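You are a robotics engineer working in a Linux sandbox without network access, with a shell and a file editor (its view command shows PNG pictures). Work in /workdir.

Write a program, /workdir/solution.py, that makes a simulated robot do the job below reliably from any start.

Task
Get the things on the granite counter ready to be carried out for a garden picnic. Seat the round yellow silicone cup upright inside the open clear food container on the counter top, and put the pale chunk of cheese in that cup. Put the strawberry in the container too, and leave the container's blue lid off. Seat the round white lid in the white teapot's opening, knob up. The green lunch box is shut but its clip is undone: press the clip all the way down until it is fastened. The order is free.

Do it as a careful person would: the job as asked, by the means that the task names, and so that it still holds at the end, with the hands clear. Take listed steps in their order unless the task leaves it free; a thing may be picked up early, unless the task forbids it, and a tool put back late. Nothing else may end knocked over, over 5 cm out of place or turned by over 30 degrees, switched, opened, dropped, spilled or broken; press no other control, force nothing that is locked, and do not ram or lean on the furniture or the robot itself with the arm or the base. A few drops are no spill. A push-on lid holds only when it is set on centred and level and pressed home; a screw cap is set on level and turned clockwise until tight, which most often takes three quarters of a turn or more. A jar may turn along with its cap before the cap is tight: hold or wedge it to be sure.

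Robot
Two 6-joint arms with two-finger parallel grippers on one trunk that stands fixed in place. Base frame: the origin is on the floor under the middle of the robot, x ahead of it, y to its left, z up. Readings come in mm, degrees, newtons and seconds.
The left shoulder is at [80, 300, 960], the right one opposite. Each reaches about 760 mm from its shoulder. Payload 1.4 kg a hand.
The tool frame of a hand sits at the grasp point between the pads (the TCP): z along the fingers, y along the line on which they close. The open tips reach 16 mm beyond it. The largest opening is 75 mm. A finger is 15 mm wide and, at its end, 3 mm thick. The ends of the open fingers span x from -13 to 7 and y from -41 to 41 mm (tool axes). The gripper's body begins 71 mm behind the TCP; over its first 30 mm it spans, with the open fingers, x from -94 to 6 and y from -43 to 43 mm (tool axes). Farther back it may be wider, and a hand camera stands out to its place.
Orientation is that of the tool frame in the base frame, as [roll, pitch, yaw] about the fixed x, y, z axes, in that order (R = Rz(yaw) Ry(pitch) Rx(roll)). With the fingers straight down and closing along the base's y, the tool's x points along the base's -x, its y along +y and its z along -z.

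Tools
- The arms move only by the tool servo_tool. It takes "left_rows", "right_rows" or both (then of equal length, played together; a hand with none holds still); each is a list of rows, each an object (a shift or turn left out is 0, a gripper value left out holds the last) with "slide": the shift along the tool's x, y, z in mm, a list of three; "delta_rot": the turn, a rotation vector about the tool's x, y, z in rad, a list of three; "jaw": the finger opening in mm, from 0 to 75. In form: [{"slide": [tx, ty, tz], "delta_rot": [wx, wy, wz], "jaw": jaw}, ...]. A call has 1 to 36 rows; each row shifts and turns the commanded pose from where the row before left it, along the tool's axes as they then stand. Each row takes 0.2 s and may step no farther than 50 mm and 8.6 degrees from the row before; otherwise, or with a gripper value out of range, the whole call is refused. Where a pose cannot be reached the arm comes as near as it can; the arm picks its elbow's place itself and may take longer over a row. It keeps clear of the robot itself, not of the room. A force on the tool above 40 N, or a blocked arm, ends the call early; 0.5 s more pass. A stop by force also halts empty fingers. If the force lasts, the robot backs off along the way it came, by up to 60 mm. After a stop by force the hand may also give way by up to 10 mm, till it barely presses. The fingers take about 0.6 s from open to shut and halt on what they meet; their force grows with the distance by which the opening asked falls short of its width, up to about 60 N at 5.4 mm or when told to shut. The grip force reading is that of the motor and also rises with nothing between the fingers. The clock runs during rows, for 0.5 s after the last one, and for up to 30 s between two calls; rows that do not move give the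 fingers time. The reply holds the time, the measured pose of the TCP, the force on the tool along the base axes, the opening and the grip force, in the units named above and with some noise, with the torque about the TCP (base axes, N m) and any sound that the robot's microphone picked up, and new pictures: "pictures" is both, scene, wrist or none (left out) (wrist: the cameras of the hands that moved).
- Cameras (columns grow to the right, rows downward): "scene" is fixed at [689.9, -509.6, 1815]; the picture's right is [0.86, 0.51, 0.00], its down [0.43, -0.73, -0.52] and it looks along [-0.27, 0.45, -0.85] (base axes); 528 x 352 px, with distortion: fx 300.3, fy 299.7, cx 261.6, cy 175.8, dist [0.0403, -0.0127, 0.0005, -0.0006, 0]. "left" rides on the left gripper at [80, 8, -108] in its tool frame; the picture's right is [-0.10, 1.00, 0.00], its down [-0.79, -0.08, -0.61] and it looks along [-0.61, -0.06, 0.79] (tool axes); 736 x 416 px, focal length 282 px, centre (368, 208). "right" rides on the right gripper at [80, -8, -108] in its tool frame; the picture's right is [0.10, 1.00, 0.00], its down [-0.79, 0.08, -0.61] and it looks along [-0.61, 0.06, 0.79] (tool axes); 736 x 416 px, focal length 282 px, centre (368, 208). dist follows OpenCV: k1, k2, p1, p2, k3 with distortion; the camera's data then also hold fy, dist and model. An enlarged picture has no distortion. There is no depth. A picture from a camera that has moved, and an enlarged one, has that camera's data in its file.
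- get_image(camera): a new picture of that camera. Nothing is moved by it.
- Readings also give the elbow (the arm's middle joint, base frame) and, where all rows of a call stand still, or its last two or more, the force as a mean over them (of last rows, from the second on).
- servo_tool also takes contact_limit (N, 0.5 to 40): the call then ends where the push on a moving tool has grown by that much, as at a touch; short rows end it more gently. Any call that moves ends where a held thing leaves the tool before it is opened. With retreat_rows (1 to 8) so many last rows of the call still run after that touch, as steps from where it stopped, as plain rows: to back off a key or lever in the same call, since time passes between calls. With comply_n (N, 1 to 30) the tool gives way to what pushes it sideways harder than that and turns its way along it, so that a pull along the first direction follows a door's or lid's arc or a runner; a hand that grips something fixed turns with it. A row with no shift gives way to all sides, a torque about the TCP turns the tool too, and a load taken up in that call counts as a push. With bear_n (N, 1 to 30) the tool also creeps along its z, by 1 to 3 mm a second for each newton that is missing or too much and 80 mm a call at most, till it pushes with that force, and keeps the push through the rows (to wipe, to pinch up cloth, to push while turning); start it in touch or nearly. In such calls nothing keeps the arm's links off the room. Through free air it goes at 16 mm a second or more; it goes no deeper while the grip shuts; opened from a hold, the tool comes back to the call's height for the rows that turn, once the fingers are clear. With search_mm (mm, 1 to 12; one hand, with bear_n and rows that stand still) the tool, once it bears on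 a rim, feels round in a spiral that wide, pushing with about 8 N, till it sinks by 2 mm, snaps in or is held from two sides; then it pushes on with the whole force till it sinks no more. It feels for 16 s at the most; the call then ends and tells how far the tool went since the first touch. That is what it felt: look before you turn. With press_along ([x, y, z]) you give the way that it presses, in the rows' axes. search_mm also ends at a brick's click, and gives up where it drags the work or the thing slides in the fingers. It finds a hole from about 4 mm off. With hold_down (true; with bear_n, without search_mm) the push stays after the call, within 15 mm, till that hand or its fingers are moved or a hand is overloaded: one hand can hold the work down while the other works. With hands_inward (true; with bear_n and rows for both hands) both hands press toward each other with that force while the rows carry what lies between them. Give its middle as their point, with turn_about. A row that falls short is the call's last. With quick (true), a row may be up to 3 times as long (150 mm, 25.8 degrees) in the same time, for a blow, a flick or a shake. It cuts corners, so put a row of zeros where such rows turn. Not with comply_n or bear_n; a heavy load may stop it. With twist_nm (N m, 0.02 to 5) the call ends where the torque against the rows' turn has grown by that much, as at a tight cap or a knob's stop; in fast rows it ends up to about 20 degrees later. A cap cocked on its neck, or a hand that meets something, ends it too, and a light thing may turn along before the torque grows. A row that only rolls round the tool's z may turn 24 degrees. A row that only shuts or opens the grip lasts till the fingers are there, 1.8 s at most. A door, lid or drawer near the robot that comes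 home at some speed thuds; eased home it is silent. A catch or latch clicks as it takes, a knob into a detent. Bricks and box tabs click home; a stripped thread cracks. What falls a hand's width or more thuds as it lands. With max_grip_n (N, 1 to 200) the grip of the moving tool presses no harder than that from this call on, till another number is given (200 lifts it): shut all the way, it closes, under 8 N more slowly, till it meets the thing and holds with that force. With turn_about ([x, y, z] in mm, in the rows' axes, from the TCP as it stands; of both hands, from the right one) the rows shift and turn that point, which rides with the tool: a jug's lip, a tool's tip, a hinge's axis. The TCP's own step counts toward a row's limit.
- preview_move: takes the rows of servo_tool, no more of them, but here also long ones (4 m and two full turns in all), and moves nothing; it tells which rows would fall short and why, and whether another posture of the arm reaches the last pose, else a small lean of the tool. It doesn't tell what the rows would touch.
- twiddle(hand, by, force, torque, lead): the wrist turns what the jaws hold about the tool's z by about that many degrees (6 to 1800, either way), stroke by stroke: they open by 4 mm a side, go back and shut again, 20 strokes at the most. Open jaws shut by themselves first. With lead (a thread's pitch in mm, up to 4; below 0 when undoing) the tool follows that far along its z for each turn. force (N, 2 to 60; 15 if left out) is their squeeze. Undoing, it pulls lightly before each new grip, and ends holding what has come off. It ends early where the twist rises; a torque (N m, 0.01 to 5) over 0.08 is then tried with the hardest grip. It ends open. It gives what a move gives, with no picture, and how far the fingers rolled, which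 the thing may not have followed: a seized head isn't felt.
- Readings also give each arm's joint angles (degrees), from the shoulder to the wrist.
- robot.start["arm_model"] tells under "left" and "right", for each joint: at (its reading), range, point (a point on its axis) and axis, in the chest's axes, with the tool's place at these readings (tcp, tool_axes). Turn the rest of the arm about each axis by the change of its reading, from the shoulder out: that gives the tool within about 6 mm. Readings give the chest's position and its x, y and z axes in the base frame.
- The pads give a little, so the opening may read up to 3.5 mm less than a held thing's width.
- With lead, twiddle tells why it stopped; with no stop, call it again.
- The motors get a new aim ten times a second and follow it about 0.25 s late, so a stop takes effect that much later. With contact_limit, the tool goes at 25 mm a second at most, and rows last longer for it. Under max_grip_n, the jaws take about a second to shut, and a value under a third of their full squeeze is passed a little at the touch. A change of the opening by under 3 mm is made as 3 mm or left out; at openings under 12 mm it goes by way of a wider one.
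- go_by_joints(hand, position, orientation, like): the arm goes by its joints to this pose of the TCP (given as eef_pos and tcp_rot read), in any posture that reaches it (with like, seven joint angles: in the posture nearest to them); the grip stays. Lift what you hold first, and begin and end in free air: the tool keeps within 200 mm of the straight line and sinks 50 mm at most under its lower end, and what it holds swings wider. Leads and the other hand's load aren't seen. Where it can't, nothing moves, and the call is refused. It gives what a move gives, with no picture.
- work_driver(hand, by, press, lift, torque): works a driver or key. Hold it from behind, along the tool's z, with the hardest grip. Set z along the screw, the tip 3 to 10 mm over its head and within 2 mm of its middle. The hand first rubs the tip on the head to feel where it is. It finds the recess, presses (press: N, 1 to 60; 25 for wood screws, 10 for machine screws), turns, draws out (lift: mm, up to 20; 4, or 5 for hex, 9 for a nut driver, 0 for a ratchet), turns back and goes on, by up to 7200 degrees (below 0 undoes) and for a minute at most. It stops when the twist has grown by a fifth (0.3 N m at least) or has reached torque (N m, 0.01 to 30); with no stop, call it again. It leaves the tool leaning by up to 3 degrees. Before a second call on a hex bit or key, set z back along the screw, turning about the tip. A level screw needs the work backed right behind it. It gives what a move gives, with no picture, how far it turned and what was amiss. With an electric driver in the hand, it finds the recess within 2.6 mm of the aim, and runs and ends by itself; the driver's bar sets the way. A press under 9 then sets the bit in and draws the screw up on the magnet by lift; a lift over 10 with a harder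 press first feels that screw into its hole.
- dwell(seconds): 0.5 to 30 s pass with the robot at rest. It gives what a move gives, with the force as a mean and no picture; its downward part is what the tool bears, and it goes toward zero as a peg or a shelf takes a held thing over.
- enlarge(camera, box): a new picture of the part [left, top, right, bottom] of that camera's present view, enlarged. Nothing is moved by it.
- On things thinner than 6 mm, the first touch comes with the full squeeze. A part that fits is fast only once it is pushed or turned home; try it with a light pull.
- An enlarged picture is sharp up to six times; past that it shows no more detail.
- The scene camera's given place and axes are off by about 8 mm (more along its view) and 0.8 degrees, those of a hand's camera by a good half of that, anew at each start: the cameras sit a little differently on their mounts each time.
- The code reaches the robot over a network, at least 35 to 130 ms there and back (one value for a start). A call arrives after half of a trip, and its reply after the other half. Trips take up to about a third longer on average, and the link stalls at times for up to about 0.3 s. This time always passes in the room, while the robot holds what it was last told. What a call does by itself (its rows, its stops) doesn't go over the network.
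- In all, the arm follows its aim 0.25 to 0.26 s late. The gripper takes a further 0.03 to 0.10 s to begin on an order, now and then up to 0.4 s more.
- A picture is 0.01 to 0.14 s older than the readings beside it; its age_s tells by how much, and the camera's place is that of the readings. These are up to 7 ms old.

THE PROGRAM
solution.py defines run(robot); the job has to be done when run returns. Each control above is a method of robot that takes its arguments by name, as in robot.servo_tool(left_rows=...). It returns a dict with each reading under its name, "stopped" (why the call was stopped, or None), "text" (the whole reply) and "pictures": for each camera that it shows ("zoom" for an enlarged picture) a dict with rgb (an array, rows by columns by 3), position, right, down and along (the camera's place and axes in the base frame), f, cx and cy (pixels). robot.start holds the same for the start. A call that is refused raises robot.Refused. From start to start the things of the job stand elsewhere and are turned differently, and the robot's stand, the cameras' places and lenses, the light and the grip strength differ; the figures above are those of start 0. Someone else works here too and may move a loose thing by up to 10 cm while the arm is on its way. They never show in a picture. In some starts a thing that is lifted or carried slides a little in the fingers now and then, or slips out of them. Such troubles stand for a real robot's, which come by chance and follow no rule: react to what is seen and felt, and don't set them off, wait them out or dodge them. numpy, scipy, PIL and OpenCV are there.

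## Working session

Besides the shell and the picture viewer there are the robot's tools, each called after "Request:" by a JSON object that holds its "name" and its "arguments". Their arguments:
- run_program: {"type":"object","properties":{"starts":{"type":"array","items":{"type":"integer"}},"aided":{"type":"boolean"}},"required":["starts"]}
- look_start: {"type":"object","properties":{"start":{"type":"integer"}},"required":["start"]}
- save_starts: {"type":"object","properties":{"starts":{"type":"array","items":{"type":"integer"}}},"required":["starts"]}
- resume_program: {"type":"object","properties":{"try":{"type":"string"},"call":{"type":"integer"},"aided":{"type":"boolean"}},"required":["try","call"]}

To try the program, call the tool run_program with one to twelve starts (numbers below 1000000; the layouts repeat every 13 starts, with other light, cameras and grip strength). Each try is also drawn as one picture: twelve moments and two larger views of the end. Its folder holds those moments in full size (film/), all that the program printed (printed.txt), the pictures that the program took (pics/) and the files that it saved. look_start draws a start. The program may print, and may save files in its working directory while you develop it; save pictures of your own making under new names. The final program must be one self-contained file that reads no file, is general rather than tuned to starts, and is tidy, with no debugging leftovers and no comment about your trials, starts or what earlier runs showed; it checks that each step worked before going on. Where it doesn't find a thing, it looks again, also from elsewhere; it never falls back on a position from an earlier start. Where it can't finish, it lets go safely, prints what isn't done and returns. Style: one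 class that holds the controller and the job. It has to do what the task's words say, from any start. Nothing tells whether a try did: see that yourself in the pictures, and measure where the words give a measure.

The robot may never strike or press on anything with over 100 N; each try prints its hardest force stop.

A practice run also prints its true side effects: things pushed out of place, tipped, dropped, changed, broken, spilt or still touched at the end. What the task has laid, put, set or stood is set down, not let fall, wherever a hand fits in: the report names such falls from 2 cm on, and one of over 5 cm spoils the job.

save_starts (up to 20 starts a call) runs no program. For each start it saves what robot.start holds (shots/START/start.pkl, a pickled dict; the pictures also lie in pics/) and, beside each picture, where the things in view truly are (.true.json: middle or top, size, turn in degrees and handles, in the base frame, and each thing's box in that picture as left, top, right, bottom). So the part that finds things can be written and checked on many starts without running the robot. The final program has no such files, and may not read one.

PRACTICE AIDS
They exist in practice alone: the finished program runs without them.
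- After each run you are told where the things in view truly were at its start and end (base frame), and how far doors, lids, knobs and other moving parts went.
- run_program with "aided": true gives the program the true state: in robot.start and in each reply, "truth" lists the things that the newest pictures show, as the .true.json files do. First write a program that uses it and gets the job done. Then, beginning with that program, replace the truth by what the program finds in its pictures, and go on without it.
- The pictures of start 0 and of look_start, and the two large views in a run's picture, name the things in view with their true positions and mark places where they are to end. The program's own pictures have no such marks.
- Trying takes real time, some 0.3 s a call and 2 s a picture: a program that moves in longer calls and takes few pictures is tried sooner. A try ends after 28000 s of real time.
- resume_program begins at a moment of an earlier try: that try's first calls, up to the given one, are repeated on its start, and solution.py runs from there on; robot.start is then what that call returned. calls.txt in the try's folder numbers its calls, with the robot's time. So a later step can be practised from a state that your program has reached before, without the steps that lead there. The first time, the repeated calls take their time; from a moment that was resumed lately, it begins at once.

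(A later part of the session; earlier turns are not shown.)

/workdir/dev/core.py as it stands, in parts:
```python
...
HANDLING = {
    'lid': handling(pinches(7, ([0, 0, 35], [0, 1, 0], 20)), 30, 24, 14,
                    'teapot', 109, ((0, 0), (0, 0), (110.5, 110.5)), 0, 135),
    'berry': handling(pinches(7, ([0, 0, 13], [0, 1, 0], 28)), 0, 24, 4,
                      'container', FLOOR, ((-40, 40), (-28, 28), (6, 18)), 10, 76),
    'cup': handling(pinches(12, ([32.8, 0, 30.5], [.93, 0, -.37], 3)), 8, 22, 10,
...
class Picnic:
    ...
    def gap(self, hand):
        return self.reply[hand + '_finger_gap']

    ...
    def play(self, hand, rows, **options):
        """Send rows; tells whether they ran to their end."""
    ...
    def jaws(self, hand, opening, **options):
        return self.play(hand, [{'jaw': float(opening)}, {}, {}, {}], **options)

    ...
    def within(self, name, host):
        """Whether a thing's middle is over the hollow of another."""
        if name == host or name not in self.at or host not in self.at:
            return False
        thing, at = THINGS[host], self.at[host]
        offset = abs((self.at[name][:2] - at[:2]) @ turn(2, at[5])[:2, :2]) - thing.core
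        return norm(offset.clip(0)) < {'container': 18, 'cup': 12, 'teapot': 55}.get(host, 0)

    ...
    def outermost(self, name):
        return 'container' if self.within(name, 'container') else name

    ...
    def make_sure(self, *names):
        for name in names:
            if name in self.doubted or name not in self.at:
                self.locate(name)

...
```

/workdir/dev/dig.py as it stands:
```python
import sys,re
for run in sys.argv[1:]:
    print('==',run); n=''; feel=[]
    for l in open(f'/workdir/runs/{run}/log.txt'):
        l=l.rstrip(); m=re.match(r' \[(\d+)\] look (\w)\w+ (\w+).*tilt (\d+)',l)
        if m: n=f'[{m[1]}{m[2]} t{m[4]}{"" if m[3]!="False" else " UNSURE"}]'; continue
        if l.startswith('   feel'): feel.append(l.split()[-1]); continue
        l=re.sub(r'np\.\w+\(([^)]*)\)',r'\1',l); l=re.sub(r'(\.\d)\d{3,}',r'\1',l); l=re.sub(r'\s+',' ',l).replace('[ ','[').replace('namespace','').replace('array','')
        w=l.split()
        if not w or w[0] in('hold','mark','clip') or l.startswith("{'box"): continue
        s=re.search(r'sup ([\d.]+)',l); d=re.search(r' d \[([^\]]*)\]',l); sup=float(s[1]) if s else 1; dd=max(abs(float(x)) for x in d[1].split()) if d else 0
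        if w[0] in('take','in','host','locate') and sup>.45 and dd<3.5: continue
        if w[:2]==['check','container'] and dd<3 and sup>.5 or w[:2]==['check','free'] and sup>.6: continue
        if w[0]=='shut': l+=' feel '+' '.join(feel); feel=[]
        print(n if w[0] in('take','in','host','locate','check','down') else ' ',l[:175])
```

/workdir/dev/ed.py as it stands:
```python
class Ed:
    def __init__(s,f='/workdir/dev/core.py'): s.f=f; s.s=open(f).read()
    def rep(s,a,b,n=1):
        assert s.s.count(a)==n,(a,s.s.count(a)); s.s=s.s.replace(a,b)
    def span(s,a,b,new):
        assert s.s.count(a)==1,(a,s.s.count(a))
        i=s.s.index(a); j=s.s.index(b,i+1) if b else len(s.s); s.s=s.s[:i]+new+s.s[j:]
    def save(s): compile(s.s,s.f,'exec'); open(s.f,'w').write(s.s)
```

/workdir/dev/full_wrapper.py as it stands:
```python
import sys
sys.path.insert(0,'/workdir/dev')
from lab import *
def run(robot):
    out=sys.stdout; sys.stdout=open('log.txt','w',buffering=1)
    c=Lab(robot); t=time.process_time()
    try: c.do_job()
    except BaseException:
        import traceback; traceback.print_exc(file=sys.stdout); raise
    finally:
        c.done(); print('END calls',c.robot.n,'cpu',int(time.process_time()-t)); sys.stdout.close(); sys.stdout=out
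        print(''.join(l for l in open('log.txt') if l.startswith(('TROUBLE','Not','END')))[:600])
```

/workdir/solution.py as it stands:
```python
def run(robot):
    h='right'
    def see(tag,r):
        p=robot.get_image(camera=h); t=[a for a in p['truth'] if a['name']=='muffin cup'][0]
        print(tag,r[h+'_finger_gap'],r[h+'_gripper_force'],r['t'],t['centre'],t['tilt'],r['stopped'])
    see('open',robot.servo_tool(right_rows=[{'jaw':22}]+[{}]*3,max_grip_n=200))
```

Request:
{"name": "resume_program", "arguments": {"try": "061_start53", "call": 160, "aided": true}}

```text
start 53: the program ran to its end; ended at 309 s after 2 calls; force stops 0; side effects: none; picture: runs/069_start53/film.png
truly, at the start (base frame, mm): muffin cup middle [635.0, 82.0, 930.0], turned -5.0 degrees; food container middle [617.0, -63.0, 943.0], turned 173.0 degrees; parmesan chunk middle [506.0, -62.0, 927.0], turned 11.0 degrees; strawberry middle [440.0, 66.0, 928.0], turned -36.0 degrees; teapot lid middle [515.0, -283.0, 934.0], turned -9.0 degrees; teapot middle [749.0, -286.0, 973.0], turned -57.0 degrees; lunch box clip middle [539.0, 252.0, 976.0], turned to 90.0 degrees (shut 0.0, open 90.0); dishwasher start button middle [426.0, -575.0, 835.0], slid to -0.0 (shut 0.0, open 3.0); lunch box middle [626.0, 252.0, 936.0], turned -90.0 degrees; lunch box lid middle [627.0, 254.0, 982.0], turned to -0.0 degrees (shut 0.0, open 105.0); narrow cabinet drawer middle [631.0, 137.0, 775.0], slid to 0.0 (shut 0.0, open 400.0); dishwasher door middle [455.0, -372.0, 489.0], turned to 0.0 degrees (shut 0.0, open 88.0)
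truly, at the end (base frame, mm): muffin cup middle [622.0, -66.0, 934.0], turned 2.0 degrees; food container middle [617.0, -63.0, 943.0], turned 173.0 degrees; parmesan chunk middle [506.0, -62.0, 927.0], turned 11.0 degrees; strawberry middle [659.0, -44.0, 934.0], turned -64.0 degrees; teapot lid middle [753.0, -288.0, 1043.0], turned -10.0 degrees; teapot middle [749.0, -285.0, 973.0], turned -56.0 degrees; lunch box clip middle [539.0, 252.0, 976.0], turned to 90.0 degrees (shut 0.0, open 90.0); lid middle [770.0, -58.0, 919.0], turned -90.0 degrees; narrow cabinet drawer middle [631.0, 137.0, 775.0], slid to 0.0 (shut 0.0, open 400.0); lunch box middle [626.0, 252.0, 936.0], turned -90.0 degrees; lunch box lid middle [627.0, 254.0, 982.0], turned to -0.0 degrees (shut 0.0, open 105.0); toaster dial middle [660.0, 619.0, 961.0], turned to 120.0 degrees (shut 0.0, open 240.0); cutting board middle [948.0, 160.0, 986.0], turned -90.0 degrees
truly, parts that move: lunch box clip turns from 0 (shut) to 90 (open) degrees: 90 at the start, 90 to 90 on the way, 90 at the end; dishwasher start button slides from 0 (shut) to 3 (open) mm: -0 at the start, -0 to -0 on the way, -0 at the end; lunch box lid turns from 0 (shut) to 105 (open) degrees: -0 at the start, -0 to -0 on the way, -0 at the end; narrow cabinet drawer slides from 0 (shut) to 400 (open) mm: 0 at the start, 0 to 0 on the way, 0 at the end; dishwasher door turns from 0 (shut) to 88 (open) degrees: 0 at the start, 0 to 0 on the way, 0 at the end; toaster dial turns from 0 (shut) to 240 (open) degrees: 120 at the start, 120 to 120 on the way, 120 at the end
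open 22.0 0.1 308.4 [622.0, -66.0, 934.0] 0 None
```

Request:
{"name": "resume_program", "arguments": {"try": "061_start56", "call": 123, "aided": true}}

```text
start 56: the program ran to its end; ended at 214 s after 2 calls; force stops 0; side effects: none; picture: runs/070_start56/film.png
truly, at the start (base frame, mm): muffin cup middle [490.0, 100.0, 930.0], turned 100.0 degrees; food container middle [619.0, -80.0, 943.0], turned -85.0 degrees; parmesan chunk middle [432.0, -13.0, 927.0], turned 89.0 degrees; strawberry middle [509.0, -24.0, 928.0], turned 119.0 degrees; teapot lid middle [470.0, -195.0, 934.0], turned -55.0 degrees; teapot middle [698.0, -313.0, 973.0], turned -114.0 degrees; lunch box clip middle [539.0, 234.0, 976.0], turned to 90.0 degrees (shut 0.0, open 90.0); dishwasher start button middle [426.0, -475.0, 835.0], slid to -0.0 (shut 0.0, open 3.0); lunch box middle [626.0, 234.0, 936.0], turned -90.0 degrees; lunch box lid middle [627.0, 236.0, 982.0], turned to -0.0 degrees (shut 0.0, open 105.0); narrow cabinet drawer middle [631.0, 237.0, 775.0], slid to 0.0 (shut 0.0, open 400.0); dishwasher door middle [455.0, -272.0, 489.0], turned to 0.0 degrees (shut 0.0, open 88.0)
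truly, at the end (base frame, mm): muffin cup middle [608.0, -64.0, 934.0], turned 101.0 degrees; food container middle [619.0, -80.0, 943.0], turned -85.0 degrees; parmesan chunk middle [432.0, -13.0, 927.0], turned 89.0 degrees; strawberry middle [642.0, -107.0, 932.0], turned 85.0 degrees; teapot lid middle [700.0, -316.0, 1043.0], turned -70.0 degrees; teapot middle [698.0, -313.0, 973.0], turned -114.0 degrees; lunch box clip middle [539.0, 234.0, 976.0], turned to 90.0 degrees (shut 0.0, open 90.0); lid middle [770.0, -76.0, 919.0], turned -90.0 degrees; lunch box middle [626.0, 234.0, 936.0], turned -90.0 degrees; lunch box lid middle [627.0, 236.0, 982.0], turned to -0.0 degrees (shut 0.0, open 105.0); narrow cabinet drawer middle [631.0, 237.0, 775.0], slid to 0.0 (shut 0.0, open 400.0)
truly, parts that move: lunch box clip turns from 0 (shut) to 90 (open) degrees: 90 at the start, 90 to 90 on the way, 90 at the end; dishwasher start button slides from 0 (shut) to 3 (open) mm: -0 at the start, -0 to -0 on the way, -0 at the end; lunch box lid turns from 0 (shut) to 105 (open) degrees: -0 at the start, -0 to -0 on the way, -0 at the end; narrow cabinet drawer slides from 0 (shut) to 400 (open) mm: 0 at the start, 0 to 0 on the way, 0 at the end; dishwasher door turns from 0 (shut) to 88 (open) degrees: 0 at the start, 0 to 0 on the way, 0 at the end; garbage disposal switch turns from -24 (shut) to 24 (open) degrees: -24 at the start, -24 to -24 on the way, -24 at the end
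open 21.8 0.0 214.0 [608.0, -64.0, 934.0] 0 None
```

Request:
{"name": "resume_program", "arguments": {"try": "061_start60", "call": 148, "aided": true}}

```text
start 60: the program ran to its end; ended at 253 s after 2 calls; force stops 0; side effects: none; picture: runs/071_start60/film.png
truly, at the start (base frame, mm): muffin cup middle [537.0, 102.0, 930.0], turned -162.0 degrees; food container middle [544.0, -44.0, 943.0], turned -4.0 degrees; parmesan chunk middle [404.0, 82.0, 927.0], turned 52.0 degrees; strawberry middle [426.0, 133.0, 928.0], turned 108.0 degrees; teapot lid middle [504.0, -328.0, 934.0], turned -173.0 degrees; teapot middle [686.0, -284.0, 973.0], turned -62.0 degrees; lunch box clip middle [489.0, 291.0, 976.0], turned to 90.0 degrees (shut 0.0, open 90.0); dishwasher start button middle [376.0, -525.0, 835.0], slid to -0.0 (shut 0.0, open 3.0); lunch box middle [576.0, 291.0, 936.0], turned -90.0 degrees; lunch box lid middle [577.0, 293.0, 982.0], turned to -0.0 degrees (shut 0.0, open 105.0); narrow cabinet drawer middle [581.0, 187.0, 775.0], slid to 0.0 (shut 0.0, open 400.0); dishwasher door middle [405.0, -322.0, 489.0], turned to 0.0 degrees (shut 0.0, open 88.0)
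truly, at the end (base frame, mm): muffin cup middle [620.0, -23.0, 934.0], turned -180.0 degrees; food container middle [598.0, -15.0, 943.0], turned -5.0 degrees; parmesan chunk middle [404.0, 82.0, 927.0], turned 52.0 degrees; strawberry middle [581.0, -9.0, 932.0], turned 63.0 degrees; teapot lid middle [690.0, -285.0, 1043.0], turned -172.0 degrees; teapot middle [686.0, -284.0, 973.0], turned -62.0 degrees; lunch box clip middle [489.0, 291.0, 976.0], turned to 90.0 degrees (shut 0.0, open 90.0); lid middle [720.0, -19.0, 919.0], turned -90.0 degrees; narrow cabinet drawer middle [581.0, 187.0, 775.0], slid to 0.0 (shut 0.0, open 400.0); lunch box lid middle [577.0, 293.0, 982.0], turned to -0.0 degrees (shut 0.0, open 105.0); lunch box middle [576.0, 291.0, 936.0], turned -90.0 degrees; cutting board middle [898.0, 210.0, 986.0], turned -90.0 degrees; toaster dial middle [610.0, 669.0, 961.0], turned to 120.0 degrees (shut 0.0, open 240.0); wooden stove cover middle [932.0, 220.0, 1082.0], turned -90.0 degrees; toaster lever middle [705.0, 635.0, 1023.0], slid to -0.0 (shut 0.0, open 60.0)
truly, parts that move: lunch box clip turns from 0 (shut) to 90 (open) degrees: 90 at the start, 90 to 90 on the way, 90 at the end; dishwasher start button slides from 0 (shut) to 3 (open) mm: -0 at the start, -0 to -0 on the way, -0 at the end; lunch box lid turns from 0 (shut) to 105 (open) degrees: -0 at the start, -0 to -0 on the way, -0 at the end; narrow cabinet drawer slides from 0 (shut) to 400 (open) mm: 0 at the start, 0 to 0 on the way, 0 at the end; dishwasher door turns from 0 (shut) to 88 (open) degrees: 0 at the start, 0 to 0 on the way, 0 at the end; toaster dial turns from 0 (shut) to 240 (open) degrees: 120 at the start, 120 to 120 on the way, 120 at the end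; toaster lever slides from 0 (shut) to 60 (open) mm: -0 at the start, -0 to -0 on the way, -0 at the end; garbage disposal switch turns from -24 (shut) to 24 (open) degrees: -24 at the start, -24 to -24 on the way, -24 at the end
open 22.3 0.1 253.3 [620.0, -23.0, 934.0] 0 None
```

```bash
cd /workdir; python3 dev/dig.py 061_start60 | cut -c1-210 | sed -n 8,100p; tail -12 runs/061_start60/log.txt; cat dev/plan3.py dev/plan4.py
```

```text
   sunk 1.4
[49r t44]  down lid [693.9 -288.6 1043. ] [-0. -4.3 -179.7] d [5.7 0.7 -1.4] sup 0.00 gap 18.9 29.1 TRUE [689. -285. 1044.] -172.0 2
[69r t53]  check teapot [690.4 -289.3 972.6] [0. 0. 297.] d [0.7 0. -0.3] sup 0.60 TRUE [686. -284. 973.] -62.0 0
[71r t57]  check teapot [689.9 -289.3 973.5] [0. 0. 297.] d [0.2 0. 0.6] sup 0.94 TRUE [686. -284. 973.] -62.0 0
[71r t57]  check lid [691.2 -287.7 1042.6] [0.3 -0.3 0. ] d [1.6 1.7 -0.4] sup 0.65 fill 0.99 TRUE [690. -285. 1043.] -172.0 0
  berry (risk=3.3, hand='right', pinch=14, yaw=50.0, goal=([519.7, -36.8, 925.7, 9.6, 9.2, 2.3]))
   [87] !! stopped in row 1 (right hand): the held thing left the tool; the commanded pose is now the measured one ['stopped in row 1 (right hand): the held thing left the tool;
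   shut berry gap 24.8 6.0 TRUE [427. 133. 928.] 108.0 23 feel 
[93r t38]  in hand berry [422.4 128.5 953.9] [2.1 -1.7 50. ] d [0. 0. 0.] sup 0.00 fill 0.83 gap 24.8 5.6 TRUE [427. 132. 959.] 109.0 23
   put risk 2.4 [-28.8 9.1 12.3]
[95r t38]  in hand berry [496.2 -40.4 1022.2] [9.3 -0.8 4.6] d [0. 0. 0.] sup 0.00 fill 0.84 gap 24.8 5.8 TRUE [498. -39. 1027.] 61.0 32
[95r t38]  host container [584.9 -28.6 942.8] [0. 0. 86.7] d [41.2 18.7 0. ] sup 0.34 fill 0.65 gap 24.8 5.8 TRUE [598. -15. 943.] -5.0 0
[98l t39]  locate container [597.2 -17. 942.8] [0. 0. -3.5] d [53.5 30.3 0. ] sup 0.75 gap 24.8 5.2 TRUE [598. -15. 943.] -5.0 0
   put risk 6.0 [-18.8 7.6 16.1]
[101r t41]  in hand berry [527.3 -22.9 1021.7] [8.3 -4.6 6.5] d [0. 0. 0.] sup 0.00 fill 0.84 gap 24.8 5.1 TRUE [529. -21. 1027.] 64.0 31
[104r t47]  in hand berry [577.8 -9.8 1003.3] [10.3 -10.6 6.2] d [0. 0. 0.] sup 0.00 fill 0.85 gap 24.8 6.3 TRUE [579. -9. 1008.] 67.0 34
[107r t45]  in hand berry [579.6 -9.6 970.7] [8.3 -8. 6.5] d [0. 0. 0.] sup 0.00 fill 0.84 gap 24.8 5.9 TRUE [581. -9. 976.] 66.0 32
[107r t45]  down berry [577.9 -9.4 943.1] [6.4 -5.3 6.7] d [-0. 0.3 1.6] sup 0.00 gap 24.8 5.8 TRUE [579. -8. 947.] 65.0 29
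[119r t30]  check berry [580.4 -10.4 929.6] [0. 0. 6.5] d [1.9 -2.1 0. ] sup 1.00 fill 0.69 TRUE [581. -9. 932.] 63.0 23
  cup (risk=6.8, hand='right', pinch=16, yaw=160.0, goal=([618.9, -28.4, 929.5, 1.8, -0.2, 173.1]))
  relay 6.9 [519.2 80.1 916. 0. 0. -146. ]
   shut cup gap 5.2 7.5 TRUE [537. 106. 932.] -158.0 5 feel 
   put risk 8.2 [22.5 -8.6 17. ]
[137r t51]  host container [597.7 -17.3 942.8] [0. 0. -3.4] d [1. -0. 0.] sup 0.00 fill 0.76 gap 5.2 8.1 TRUE [598. -15. 943.] -5.0 0
[139r t48]  down cup [619.6 -28.4 945.1] [0.6 4.9 136.9] d [-0.4 -1. -1.1] sup 0.00 gap 5.2 7.6 TRUE [622. -22. 942.] -179.0 3
[153r t38]  check cup [620.8 -13.9 929.2] [0. 0. 135.8] d [2.2 14.7 -4. ] sup 0.39 fill 0.82 TRUE [623. -19. 944.] -151.0 69
  TROUBLE the cup did not stay where it was put
[157r t39]  check cup [620.9 -13.9 929.2] [0. 0. 136.] d [-15.2 -14.5 14.9] sup 0.39 fill 0.81 TRUE [623. -19. 944.] -151.0 69
[157r t39]  check free cup [634.4 -7.8 921.5] [33.7 -14. 136. ] d [1.7 0. 10.2] sup 0.46 TRUE [623. -19. 944.] -151.0 69
[160l t32]  check cup [621.2 -25.8 929.2] [0. 0. 136.] d [-15.2 -26.3 14.9] sup 0.30 fill 0.92 TRUE [623. -19. 944.] -151.0 69
  cup (risk=7.4, hand='left', pinch=13, yaw=330.0, goal=([619.4, -28.5, 929.2, -3.8, -4.2, -164.9]))
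  relay 7.1 [473.5 -15.9 916. 0. 0. 156.8]
  TROUBLE something is in the way of the cup
[173l t39]  check cup [623.5 -18.7 929.2] [0. 0. 136.6] d [-12.7 11.3 -23.3] sup 0.54 fill 0.90 TRUE [622. -19. 944.] -151.0 69
  cup (risk=23.9, hand='left', pinch=20, yaw=50.0, goal=([617.5, -28.7, 929.3, 4.1, 4.3, 100.7]))
  relay 22.5 [473.6 40.4 916. 0. 0. -57.4]
[175l t44]  take cup [624. -24.5 932.1] [11.6 -16.3 50. ] d [2.8 -8.6 0. ] sup 0.14 fill 0.49 TRUE [622. -19. 944.] -151.0 69
[182l t57]  take cup [621.2 -15.9 932.1] [11.6 -16.3 50. ] d [0. 0. 0.] sup 0.00 fill 0.00 TRUE [629. -23. 945.] -165.0 52
[188l t55]  take cup [621.2 -15.9 932.1] [11.6 -16.3 50. ] d [0. 0. 0.] sup 0.00 fill 0.00 TRUE [632. -17. 953.] -160.0 53
   shut cup gap 5.2 10.1 TRUE [630. -18. 952.] -153.0 47 feel 
[193l t59]  in hand cup [615.3 -12.4 1000.3] [10.2 -21. 51.2] d [0. 0. 0.] sup 0.04 fill 0.38 gap 5.2 10.7 TRUE [624. -15. 1020.] -149.0 53
   put risk 7.6 [21.7 -9.8 15.4]
[195l t45]  in hand cup [564.2 -29.8 1026.3] [-2.7 8.8 111.4] d [0. 0. 0.] sup 0.12 fill 0.37 gap 5.2 10.5 TRUE [576. -13. 1040.] -93.0 29
[195l t45]  host container [607.3 -7.1 942.8] [0. 0. 1.5] d [9.7 10.3 0. ] sup 0.74 fill 0.76 gap 5.2 10.5 TRUE [606. -5. 943.] 2.0 0
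[198r t34]  locate container [605.3 -8.2 942.8] [0. 0. 3.3] d [7.7 9.2 0. ] sup 0.66 gap 5.2 10.6 TRUE [606. -5. 943.] 2.0 0
   put risk 8.5 [21.7 -8.6 16.9]
[201l t44]  in hand cup [564.5 -23.2 1027.8] [-5.8 8.8 117.5] d [0. 0. 0.] sup 0.22 fill 0.37 gap 5.2 10.5 TRUE [575. -5. 1041.] -86.0 27
[206l t59]  in hand cup [625.8 -11.7 1009.6] [-1.1 -5.9 118.5] d [0. 0. 0.] sup 0.20 fill 0.38 gap 5.2 10.5 TRUE [631. 5. 1027.] -81.0 43
[210l t57]  in hand cup [628.2 -13.1 971.9] [1. -3.1 118.4] d [0. 0. 0.] sup 0.11 fill 0.37 gap 5.2 10.8 TRUE [635. 3. 989.] -82.0 41
   put risk 7.2 [23. -10.4 14. ]
[218l t44]  in hand cup [564.8 -21.9 1027.9] [-4.9 9.1 114.7] d [0. 0. 0.] sup 0.15 fill 0.38 gap 5.2 10.6 TRUE [576. -5. 1042.] -89.0 28
[224l t54]  in hand cup [628.9 -13.7 1011.8] [-2.6 -0.7 116.2] d [0. 0. 0.] sup 0.30 fill 0.38 gap 5.2 10.5 TRUE [637. 3. 1027.] -85.0 37
[231l t51]  in hand cup [629.3 -15.3 971.5] [-0.4 2.5 115.7] d [0. 0. 0.] sup 0.09 fill 0.37 gap 5.2 10.4 TRUE [638. 1. 987.] -86.0 36
[231l t51]  down cup [629.6 -17.1 943. ] [0.8 4.4 115.6] d [-0.3 -0.4 -0.2] sup 0.00 gap 5.2 11.0 TRUE [639. -2. 959.] -87.0 35
[240l t39]  check cup [637.2 0.8 929.2] [0. 0. 114.9] d [6.4 19. -4. ] sup 0.58 fill 0.94 TRUE [638. 4. 938.] -98.0 13
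  TROUBLE the cup did not stay where it was put
[244l t44]  check cup [638.1 0.2 933.2] [0. 0. 114.5] d [-5.3 -0.9 -1.2] sup 0.73 fill 0.97 TRUE [638. 4. 938.] -98.0 13
  cup (risk=16.9, hand='left', pinch=16, yaw=60.0, goal=([630. , -14.6, 927.8, 3.7, -0.8, 98.8]))
  relay 12.5 [492.6 40.9 916. 0. 0. 23.7]
[246l t41]  take cup [643.5 -1.9 933.7] [0.8 -13.1 90. ] d [3.6 -2.5 0. ] sup 0.94 fill 0.86 TRUE [638. 4. 938.] -98.0 13
[249l t50]  take cup [650.3 -8.4 933.7] [0.8 -13.1 90. ] d [6.8 -6.5 0. ] sup 0.00 fill 0.22 TRUE [638. 3. 938.] -99.0 13
[251l t47]  take cup [643.5 -1.9 933.7] [0.8 -13.1 90. ] d [0. 0. 0.] sup 0.00 fill 0.00 TRUE [638. 3. 938.] -99.0 13
   shut cup gap 8.4 11.0 TRUE [633. -3. 941.] -115.0 18 feel 
[255l t53]  in hand cup [638.9 -1.6 1000.4] [-0.9 -18.3 90.2] d [0. 0. 0.] sup 0.03 fill 0.00 gap 8.4 11.2 TRUE [628. -1. 1007.] -117.0 18
   put risk 0.1 None
[257l t41]  in hand cup [474.2 57. 986.2] [-1.8 -4.7 80.2] d [0. 0. 0.] sup 0.01 fill 0.00 gap 8.4 11.3 TRUE [466. 61. 996.] -122.0 24
[262l t39]  in hand cup [491.9 41. 956.2] [-1.2 -3.2 79.5] d [0. 0. 0.] sup 0.03 fill 0.00 gap 8.4 11.1 TRUE [484. 44. 966.] -123.0 25
[265l t38]  in hand cup [492.3 40.9 944.2] [-0.5 -1.7 79.7] d [0. 0. 0.] sup 0.01 fill 0.00 gap 8.4 11.2 TRUE [484. 44. 954.] -122.0 26
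[265l t38]  down cup [494.2 40.1 935.1] [-0.2 -0.5 80. ] d [1.7 -0.9 3.9] sup 0.00 gap 8.4 10.6 TRUE [486. 43. 946.] -121.0 27
  cup (risk=5.4, hand='left', pinch=17, yaw=220.0, goal=([630.8, -18.3, 926.6, -2.8, 1.4, -169.3]))
[275l t42]  take cup [496.1 34.2 929.2] [0. 0. 220.] d [1.8 -5.8 0. ] sup 0.61 fill 0.70 TRUE [493. 41. 934.] -123.0 0
[278l t47]  take cup [499.2 30.2 929.2] [0. 0. 220.] d [3.1 -4. 0. ] sup 0.35 fill 0.19 TRUE [493. 41. 934.] -123.0 0
  TROUBLE the cup is not where it was
[282l t44]  locate container [479. 15.5 942.8] [0. 0. 89.4] d [-128.8 23.4 0. ] sup 0.32 TRUE [471. 31. 943.] -1.0 0
[285r t34]  locate container [609.3 -3.8 942.8] [0. 0. 1.6] d [1.4 4.1 0. ] sup 0.05 TRUE [471. 31. 943.] -1.0 0
[288l t34]  locate container [608.4 -7.4 942.8] [0. 0. 6.3] d [0.6 0.5 0. ] sup 0.05 TRUE [471. 31. 943.] -1.0 0
  TROUBLE the container was not found
  TROUBLE the container was not found
[334l t34]  locate cup [493.8 36.5 929.2] [0. 0. 80.] d [-0.5 -3.5 0. ] sup 0.96 TRUE [493. 41. 934.] -123.0 0
  cheese (risk=0.4, hand='right', pinch=14, yaw=52.3, goal=([494.6, 35.4, 934.5, -3. , -2.8, 32.4]))
   shut cheese gap 44.7 4.5 TRUE [396. 87. 927.] 53.0 1 feel 
  TROUBLE the fingers missed the cheese
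[351r t35]  locate cup [484.6 39.2 929.2] [0. 0. 80.] d [-9.3 2.7 0. ] sup 0.89 TRUE [484. 41. 934.] -130.0 0
  Traceback (most recent call last):
   File "solution.py", line 7, in run
   try: c.do_job()
   ~~~~~~~~^^
   File "/workdir/dev/core.py", line 1608, in do_job
   undone[f'the {name} is not in the {host}'] = self.insist((name, host), lambda: self.bring(name), 6)
   ~~~~~~~~~~~^^^^^^^^^^^^^^^^^^^^^^^^^^^^^^^^^^^^^^^^^^^
   File "/workdir/dev/core.py", line 1590, in insist
   return step()
   File "/workdir/dev/core.py", line 1608, in <lambda>
    return step()
  File "/workdir/dev/core.py", line 1608, in <lambda>
    undone[f'the {name} is not in the {host}'] = self.insist((name, host), lambda: self.bring(name), 6)
                                                                                   ~~~~~~~~~~^^^^^^
  File "/workdir/dev/core.py", line 1492, in bring
    if name in self.doubted and name in self.at and norm(self.at[name][:2] - self.at[host][:2]) < 110 and self.arrived(name):
                                                                                                          ~~~~~~~~~~~~^^^^^^
  File "/workdir/dev/core.py", line 1412, in arrived
    at, support = self.find(views, 'container', self.at['container'])
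                                                ~~~~~~~^^^^^^^^^^^^^
KeyError: 'container'
END calls 353 cpu 94
from off1 import *
def world(st):
    c=Picnic(SimpleNamespace(start={})); c.edge=EDGE[st%13]; T=truth(st)
    for h in SIDE:
        s=SIDE[h]; c.mount[h]=(np.array([80,8*s,-108.]),np.array([[-.1*s,1,0],[-.79,-.08*s,-.61],[-.61,-.06*s,.79]]).T)
    for n in THINGS:
        t=T[NAME[n]]; c.at[n]=standing(*t['centre'][:2],t['yaw'] if n!='box' else 90)
    c.at['teapot'][:2]+=3.7*turn(2,c.at['teapot'][5])[:2,0]; c.at['box'][0]+=3.6
    return c
def putrisk(c,name):
    how=HANDLING[name]; g,cost=c.goals(name,600); out=[]
    for h in SIDE:
        S=c.stances(h,name,how.pinch,g,how.narrow); r=S.risk+cost[:,None]; i,k=np.unravel_index(r.argmin(),r.shape); out.append((r.min(),h[0],tilt_of(S.R[i,k]),g[i]))
    return min(out,key=lambda a:a[0])
if __name__=='__main__':
  for st in range(13):
    c=world(st); at=c.at['container']; s=f"L{st} span {min(norm(at[:2]-x[:2]) for x in SHOULDER.values()):.0f} yaw {at[5]%180:.0f}"
    for n in ('berry','cup','cheese'):
        r=putrisk(c,n); p=c.plan(n,*c.goals(n,600)); s+=f' | {n} put {r[0]:.1f}{r[1]} t{r[2]:.0f} plan {p.risk:.1f}{p.hand[0]}'
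        c.at[n]=standing(*r[3][[0,1,5]],HANDLING[n].rest+(3 if n=='cheese' else 0))
    p=c.plan('lid',*c.goals('lid',600)); print(s,f'| lid {p.risk:.1f}',flush=True)
from plan3 import *
how=HANDLING['cup']
for st in (3,5,1,4,9,2,0):
  s=f'L{st}'
  for pull in (0,36):
    c=world(st); at=c.at['container']; sh=min(SHOULDER.values(),key=lambda x:norm(at[:2]-x[:2])); d=sh[:2]-at[:2]; at[:2]+=pull*d/norm(d); c.at.pop('lid'); c.at.pop('berry'); c.at.pop('cheese'); c.at.pop('cup')
    for lean in (5,12):
        u=c.chance.uniform(-1,1,(2500,6)); local=np.c_[u[:,:2]*[23,11],5+(u[:,2]+1)*5]; g=np.c_[placed(local,at),u[:,3:]*[lean,lean,180]]; g[:,2]+=21*np.sin(np.radians(norm(g[:,3:5]))); g=g[norm(g[:,3:5])<lean*1.1]; local=local[norm(u[:,3:5])<1.1]
        cost=(local[:,2]-5)/4+(norm(g[:,3:5])/10)**2+c.own_risk('cup',g)+(abs(local[:,0])<10)*2; out=[]
        for h in SIDE:
            S=c.stances(h,'cup',how.pinch,g,how.narrow); r=S.risk+cost[:,None]; i,k=np.unravel_index(r.argmin(),r.shape); 
            out.append((r.min(),h[0],tilt_of(S.R[i,k]),local[i],norm(g[i,3:5]),c.clearance(h,S.p[i,k][None],S.R[i,k][None],13,('counter',))[0][0],c.slack(h,S.p[i,k],S.R[i,k])[0]))
        r=min(out,key=lambda a:a[0]); s+=f' | {r[0]:.1f}{r[1]} t{r[2]:.0f} z{r[3][2]:.0f} ln{r[4]:.0f} cl{r[5]:.0f} el{r[6][2]:.0f} ro{r[6][5]:.0f}'
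  print(s,flush=True)
```

```bash
cd /workdir/dev; grep -h "shut c[uo]" ../runs/0[4-6]*/log.txt | awk '{print $2,$4}' | sort | uniq -c | awk '{printf "%s:%s(%s) ",$2,$3,$1}'; echo; cat > e16.py <<'E'
from ed import Ed
e=Ed()
e.rep("[.93, 0, -.37], 3)), 8, 22, 10,","[.93, 0, -.37], 3)), 8, 22, 19,")
e.save()
E
(python3 plan3.py > a.txt; python3 e16.py; python3 plan3.py > b.txt); paste -d'\n' a.txt b.txt | cut -c1-170
```

```text
container:3.5(1) container:3.6(2) container:3.8(6) cup:0.0(5) cup:1.9(2) cup:2.0(1) cup:2.3(1) cup:2.4(3) cup:2.6(2) cup:2.7(2) cup:2.9(2) cup:3.0(1) cup:3.2(2) cup:3.4(1) cup:3.8(1) cup:4.0(2) cup:4.1(2) cup:4.2(2) cup:4.3(4) cup:4.4(1) cup:4.5(3) cup:4.6(1) cup:4.9(1) cup:5.0(4) cup:5.1(2) cup:5.2(5) cup:5.9(1) cup:6.0(1) cup:8.4(1) 
L0 span 545 yaw 15 | berry put 2.8l t28 plan 3.2l | cup put 1.9l t40 plan 2.0l | cheese put 0.8l t38 plan 1.0l | lid 0.4
L0 span 545 yaw 15 | berry put 2.7l t28 plan 3.1l | cup put 2.1l t40 plan 3.1l | cheese put 0.8l t38 plan 1.0l | lid 0.4
L1 span 605 yaw 173 | berry put 6.6r t37 plan 6.0r | cup put 4.5r t47 plan 10.5l | cheese put 1.1r t49 plan 1.3r | lid 2.0
L1 span 605 yaw 173 | berry put 6.7r t50 plan 6.0r | cup put 8.8r t40 plan 13.3l | cheese put 0.8r t44 plan 1.0r | lid 2.0
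L2 span 583 yaw 7 | berry put 4.1r t34 plan 6.1r | cup put 3.8r t42 plan 3.5r | cheese put 0.6r t46 plan 1.3r | lid 3.0
L2 span 583 yaw 7 | berry put 4.8r t46 plan 7.8r | cup put 5.0r t37 plan 4.8r | cheese put 0.7l t48 plan 1.2r | lid 3.0
L3 span 627 yaw 115 | berry put 9.6l t47 plan 10.7l | cup put 3.4l t48 plan 4.9l | cheese put 1.2l t52 plan 1.8l | lid 1.2
L3 span 627 yaw 115 | berry put 8.0l t54 plan 11.5l | cup put 15.4l t45 plan 10.2l | cheese put 1.6l t47 plan 2.0l | lid 1.2
L4 span 601 yaw 95 | berry put 3.4r t49 plan 4.0r | cup put 3.4r t50 plan 3.5r | cheese put 0.8r t46 plan 1.5r | lid 1.0
L4 span 601 yaw 95 | berry put 3.8r t49 plan 4.2r | cup put 4.0r t47 plan 6.3r | cheese put 0.8r t47 plan 1.9r | lid 1.0
L5 span 611 yaw 19 | berry put 7.1l t50 plan 6.1l | cup put 6.6l t43 plan 7.7l | cheese put 0.8l t44 plan 1.2l | lid 0.7
L5 span 611 yaw 19 | berry put 8.0l t50 plan 7.0l | cup put 10.6l t39 plan 12.9l | cheese put 0.8l t44 plan 1.2l | lid 0.7
L6 span 555 yaw 172 | berry put 3.1l t41 plan 3.2l | cup put 3.4l t33 plan 3.4l | cheese put 0.4l t38 plan 0.8l | lid 1.2
L6 span 555 yaw 172 | berry put 3.5l t34 plan 3.1l | cup put 3.7r t43 plan 3.0l | cheese put 0.7l t41 plan 0.9l | lid 1.2
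L7 span 568 yaw 90 | berry put 2.2l t44 plan 2.4l | cup put 1.9r t37 plan 4.3l | cheese put 0.5r t43 plan 0.9l | lid 0.6
L7 span 568 yaw 90 | berry put 2.3r t39 plan 2.4r | cup put 2.0l t33 plan 2.3l | cheese put 0.5l t43 plan 0.9l | lid 0.6
L8 span 548 yaw 176 | berry put 3.3r t42 plan 3.2r | cup put 3.4r t24 plan 4.2r | cheese put 0.4r t38 plan 0.5r | lid 2.5
L8 span 548 yaw 176 | berry put 3.8r t40 plan 2.9r | cup put 4.2r t28 plan 3.6l | cheese put 0.6l t48 plan 0.7r | lid 2.5
L9 span 584 yaw 1 | berry put 4.5r t43 plan 4.1r | cup put 4.7r t32 plan 6.8l | cheese put 0.5r t43 plan 1.2r | lid 3.6
L9 span 584 yaw 1 | berry put 5.0r t37 plan 4.9r | cup put 5.7l t49 plan 4.6l | cheese put 0.7r t46 plan 1.5r | lid 3.6
L10 span 546 yaw 4 | berry put 3.1l t29 plan 2.9l | cup put 2.4l t28 plan 2.3l | cheese put 0.5r t45 plan 1.0l | lid 0.8
L10 span 546 yaw 4 | berry put 3.2l t29 plan 3.2l | cup put 2.4l t25 plan 2.4l | cheese put 0.5r t45 plan 1.0l | lid 0.8
L11 span 567 yaw 101 | berry put 2.7l t47 plan 3.0l | cup put 1.7l t36 plan 2.3l | cheese put 0.8l t42 plan 1.4l | lid 1.4
L11 span 567 yaw 101 | berry put 2.9l t47 plan 3.0l | cup put 1.8l t36 plan 2.3l | cheese put 0.8l t42 plan 1.4l | lid 1.4
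L12 span 727 yaw 169 | berry put 28.6r t58 plan 30.7l | cup put 20.2r t67 plan 22.2r | cheese put 40.4r t70 plan 68.0r | lid 1.5
L12 span 727 yaw 169 | berry put 1302.6r t70 plan 31.3l | cup put 18.3r t64 plan 20.4l | cheese put 14.6l t66 plan 15.1l | lid 1.5
```

```bash
cd /workdir/dev; cat > e17.py <<'E'
from ed import Ed
e=Ed()
e.rep("[.93, 0, -.37], 3)), 8, 22, 19,","[.93, 0, -.37], 3)), 8, 22, 12,")
e.rep('''        """Open the fingers and draw them off the thing, which then rests at this height."""''',
'''        """Open the fingers, wide enough for a pinched wall to spring back, and draw them off; the thing rests at this height."""''')
e.rep("self.play(hand, [{'jaw': min(self.gap(hand) + HANDLING[held.name].narrow, 75)}, {}, {}, {}])",
      "self.jaws(hand, np.clip(self.gap(hand) + HANDLING[held.name].narrow, 23, 75))")
e.rep("< self.gap(held.hand) < held.width + 10","< self.gap(held.hand) < min(held.width + 10, 2.4 * held.width)")
e.rep("""            if other != name and near is None:
""","""            if other != name and near is None and {name, other} not in [{'container', inner} for inner in CONTENTS]:
""")
e.rep("for other in [other for other in ('berry', 'cup', 'cheese') if self.within(other, name)]:","for other in [other for other in CONTENTS if self.within(other, name)]:")
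e.rep("""

def pinches(depth""","""CONTENTS = ('berry', 'cup', 'cheese')


def pinches(depth""")
e.rep("for name in ('lid', 'berry', 'cup', 'cheese'):","for name in ('lid', *CONTENTS):")
e.rep("""        self.make_sure(self.outermost(host), host)
""","""        self.make_sure('container' if name in CONTENTS else host, host)
""")
e.rep("""                return step()
            except (Trouble, self.robot.Refused) as trouble:
                reason = str(trouble)
""","""                return step()
            except Exception as trouble:
                reason = str(trouble)
                import traceback; isinstance(trouble, Trouble) or traceback.print_exc(file=__import__('sys').stdout)  #dev
""")
e.save()
E
python3 e17.py; sed -n '/^THINGS/,/^def pinches/p' core.py | tail -8; python3 dig.py 061_start53 | head -22 | cut -c1-200; grep -n -B12 -A3 "missed the lid" ../runs/061_start53/log.txt ../runs/057_start51/log.txt | cut -c1-220
```

```text
    'lid': shape('cool', [(37, 0), (43.8, 8.5), (42.8, 10.5), (30, 18), (12, 24)], radius=36, heights=(13,),
                 top=[(6, 26), (6, 30), (10, 33), (10, 37), (6, 40)]),
    'container': shape('cool', [(22, 0), (29, 50), (29, 57.5)], core=(34.5, 22.3), wall=3, radius=45, heights=(12, 45)),
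}
CONTENTS = ('berry', 'cup', 'cheese')


def pinches(depth, *sites):
== 061_start53
  lid (risk=1.7, hand='right', pinch=31, yaw=180.0, goal=([748.4, -290.4, 1024.5, 0. , 0. , -179.5]))
   shut lid gap 0.0 34.3 TRUE [498. -369. 934.] -8.0 0 feel 
  TROUBLE the fingers missed the lid
[44r t35]  locate lid [495.5 -368. 934. ] [0. 0. 0.] d [-17.5 -85.7 0. ] sup 0.86 TRUE [498. -369. 934.] -8.0 0
  lid (risk=1.7, hand='right', pinch=30, yaw=0.0, goal=([749. , -290.5, 1024.5, 0. , -0. , 0.5]))
   shut lid gap 19.0 28.1 TRUE [499. -369. 934.] -8.0 0 feel 
   put risk 0.6 [0. 0. 110.5]
[58r t45]  host teapot [749. -290.5 972.9] [0. 0. 300.] d [0. 0. 0.] sup 0.00 gap 19.0 28.2 TRUE [749. -286. 973.] -57.0 0
[58r t45]  host teapot [749. -290.5 972.9] [0. 0. 300.] d [0. 0. 0.] sup 0.00 gap 19.0 28.2 TRUE [749. -286. 973.] -57.0 0
   sunk 2.1
[58r t45]  down lid [754.7 -289. 1042.2] [0. -4.9 0.6] d [7.4 1.5 -2.2] sup 0.00 gap 18.6 27.9 TRUE [753. -289. 1043.] -10.0 1
[72r t61]  check teapot [749.6 -290.6 972.3] [0. 0. 300.] d [0.7 -0.1 -0.6] sup 0.89 TRUE [749. -285. 973.] -56.0 0
[74r t62]  check teapot [749.7 -289.4 972. ] [0. 0. 300.] d [0.8 1.1 -0.9] sup 0.90 TRUE [749. -285. 973.] -56.0 0
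[74r t62]  check lid [750.6 -290.7 1042.7] [0.6 -0.7 0. ] d [1.9 0. -0.3] sup 0.63 fill 0.90 TRUE [753. -288. 1043.] -10.0 0
  berry (risk=5.3, hand='right', pinch=20, yaw=40.0, goal=([655.4, -50.7, 930.5, 0.7, -1.9, 26.5]))
  relay 5.4 [455.9 86.3 916. 0. 0. 154.7]
   shut berry gap 25.8 5.5 TRUE [440. 66. 928.] -36.0 23 feel 
[89r t54]  in hand berry [442.8 64.7 961.1] [2.7 -2.6 39.8] d [0. 0. 0.] sup 0.00 fill 0.93 gap 25.8 5.8 TRUE [441. 65. 964.] -38.0 25
   put risk 5.4 [-31.8 -16.5 13.4]
[91r t45]  in hand berry [598.7 -65. 1027.7] [-2.3 5. 18.6] d [0. 0. 0.] sup 0.00 fill 0.97 gap 25.8 5.5 TRUE [599. -63. 1031.] -55.0 21
[93r t54]  in hand berry [648. -50.6 1002.8] [-0.1 -4.3 17.4] d [0. 0. 0.] sup 0.04 fill 0.94 gap 25.8 6.0 TRUE [648. -48. 1006.] -60.0 27
../runs/061_start53/log.txt-1-mark surveyed call 32
../runs/061_start53/log.txt-2-{'box': array([633.9, 251. ,  89.4]), 'cup': array([635.5,  81.6,   0. ]), 'berry': array([443.2,  66.7,   0. ]), 'cheese': array([505.8, -61. ,  10.2]), 'teapot': array([ 748.4, -290.4,  30
../runs/061_start53/log.txt-3-lid namespace(risk=np.float64(1.7664456761436917), hand='right', pinch=np.int64(31), yaw=np.float64(180.0), goal=array([ 748.4, -290.4, 1024.5,    0. ,    0. , -179.5]))
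../runs/061_start53/log.txt-4- [34] look right 379 moved [-1.7  0.2 -1.2] at [ 453.3 -285.1 1021.4] tilt 41
../runs/061_start53/log.txt-5-   take lid [ 513.4 -282.2  934. ] [  0.   0. 180.] d [0.4 0.1 0. ] sup 0.88 fill 0.87 TRUE [ 515. -283.  934.] -9.0 0
../runs/061_start53/log.txt-6-   shut lid gap 0.0 34.3 TRUE [ 498. -369.  934.] -8.0 0
../runs/061_start53/log.txt:7:TROUBLE the fingers missed the lid
../runs/061_start53/log.txt-8- [42] look right 183 moved [ 0.7  0.2 -0.3] at [ 643.2 -259.2 1024. ] tilt 53
../runs/061_start53/log.txt-9-   locate teapot [ 749.  -290.5  972.9] [  0.   0. 300.] d [ 0.5 -0.1  0. ] sup 0.76 TRUE [ 749. -286.  973.] -57.0 0
../runs/061_start53/log.txt-10- [44] look right 189 moved [ 0.  -0.1  0. ] at [ 438.  -266.4 1046. ] tilt 35
--
../runs/057_start51/log.txt-1-mark surveyed call 32
../runs/057_start51/log.txt-2-{'box': array([733.8, 318.7,  89.7]), 'cup': array([579.7, 188.1,   0. ]), 'berry': array([633.3, 104.5,   0. ]), 'cheese': array([605. ,  14.7,  73.5]), 'teapot': array([ 726.4, -331.3,    
../runs/057_start51/log.txt-3-lid namespace(risk=np.float64(1.5816938770886235), hand='right', pinch=np.int64(30), yaw=np.float64(20.0), goal=array([ 726.4, -331.3, 1024.5,   -0. ,   -0. ,   18.8]))
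../runs/057_start51/log.txt-4- [34] look right 358 moved [-1.8 -0.8 -1.4] at [ 513.9 -178.  1029.2] tilt 42
../runs/057_start51/log.txt-5-   take lid [ 571.9 -153.2  934. ] [ 0.  0. 20.] d [0. 0. 0.] sup 0.81 fill 0.75 TRUE [ 570. -153.  934.] 100.0 0
../runs/057_start51/log.txt-6-   shut lid gap 0.1 0.1 TRUE [ 627. -183.  934.] 100.0 0
../runs/057_start51/log.txt:7:TROUBLE the fingers missed the lid
../runs/057_start51/log.txt-8- [46] look right 134 moved [ 0.7  0.9 -1.1] at [ 628.8 -271.1 1028.9] tilt 53
../runs/057_start51/log.txt-9-   locate teapot [ 725.8 -331.1  972.9] [0. 0. 0.] d [-0.6  0.2  0. ] sup 0.54 TRUE [ 721. -330.  973.] 4.0 0
../runs/057_start51/log.txt-10- [48] look right 285 moved [-0.3  1.  -0.4] at [ 480.9 -114.1 1031.6] tilt 44Exception ignored on flushing sys.stdout:
BrokenPipeError: [Errno 32] Broken pipe
```

```bash
cd /workdir; cp dev/core.py dev/core_v10.py; cp dev/full_wrapper.py solution.py
```

```text
(no output)
```

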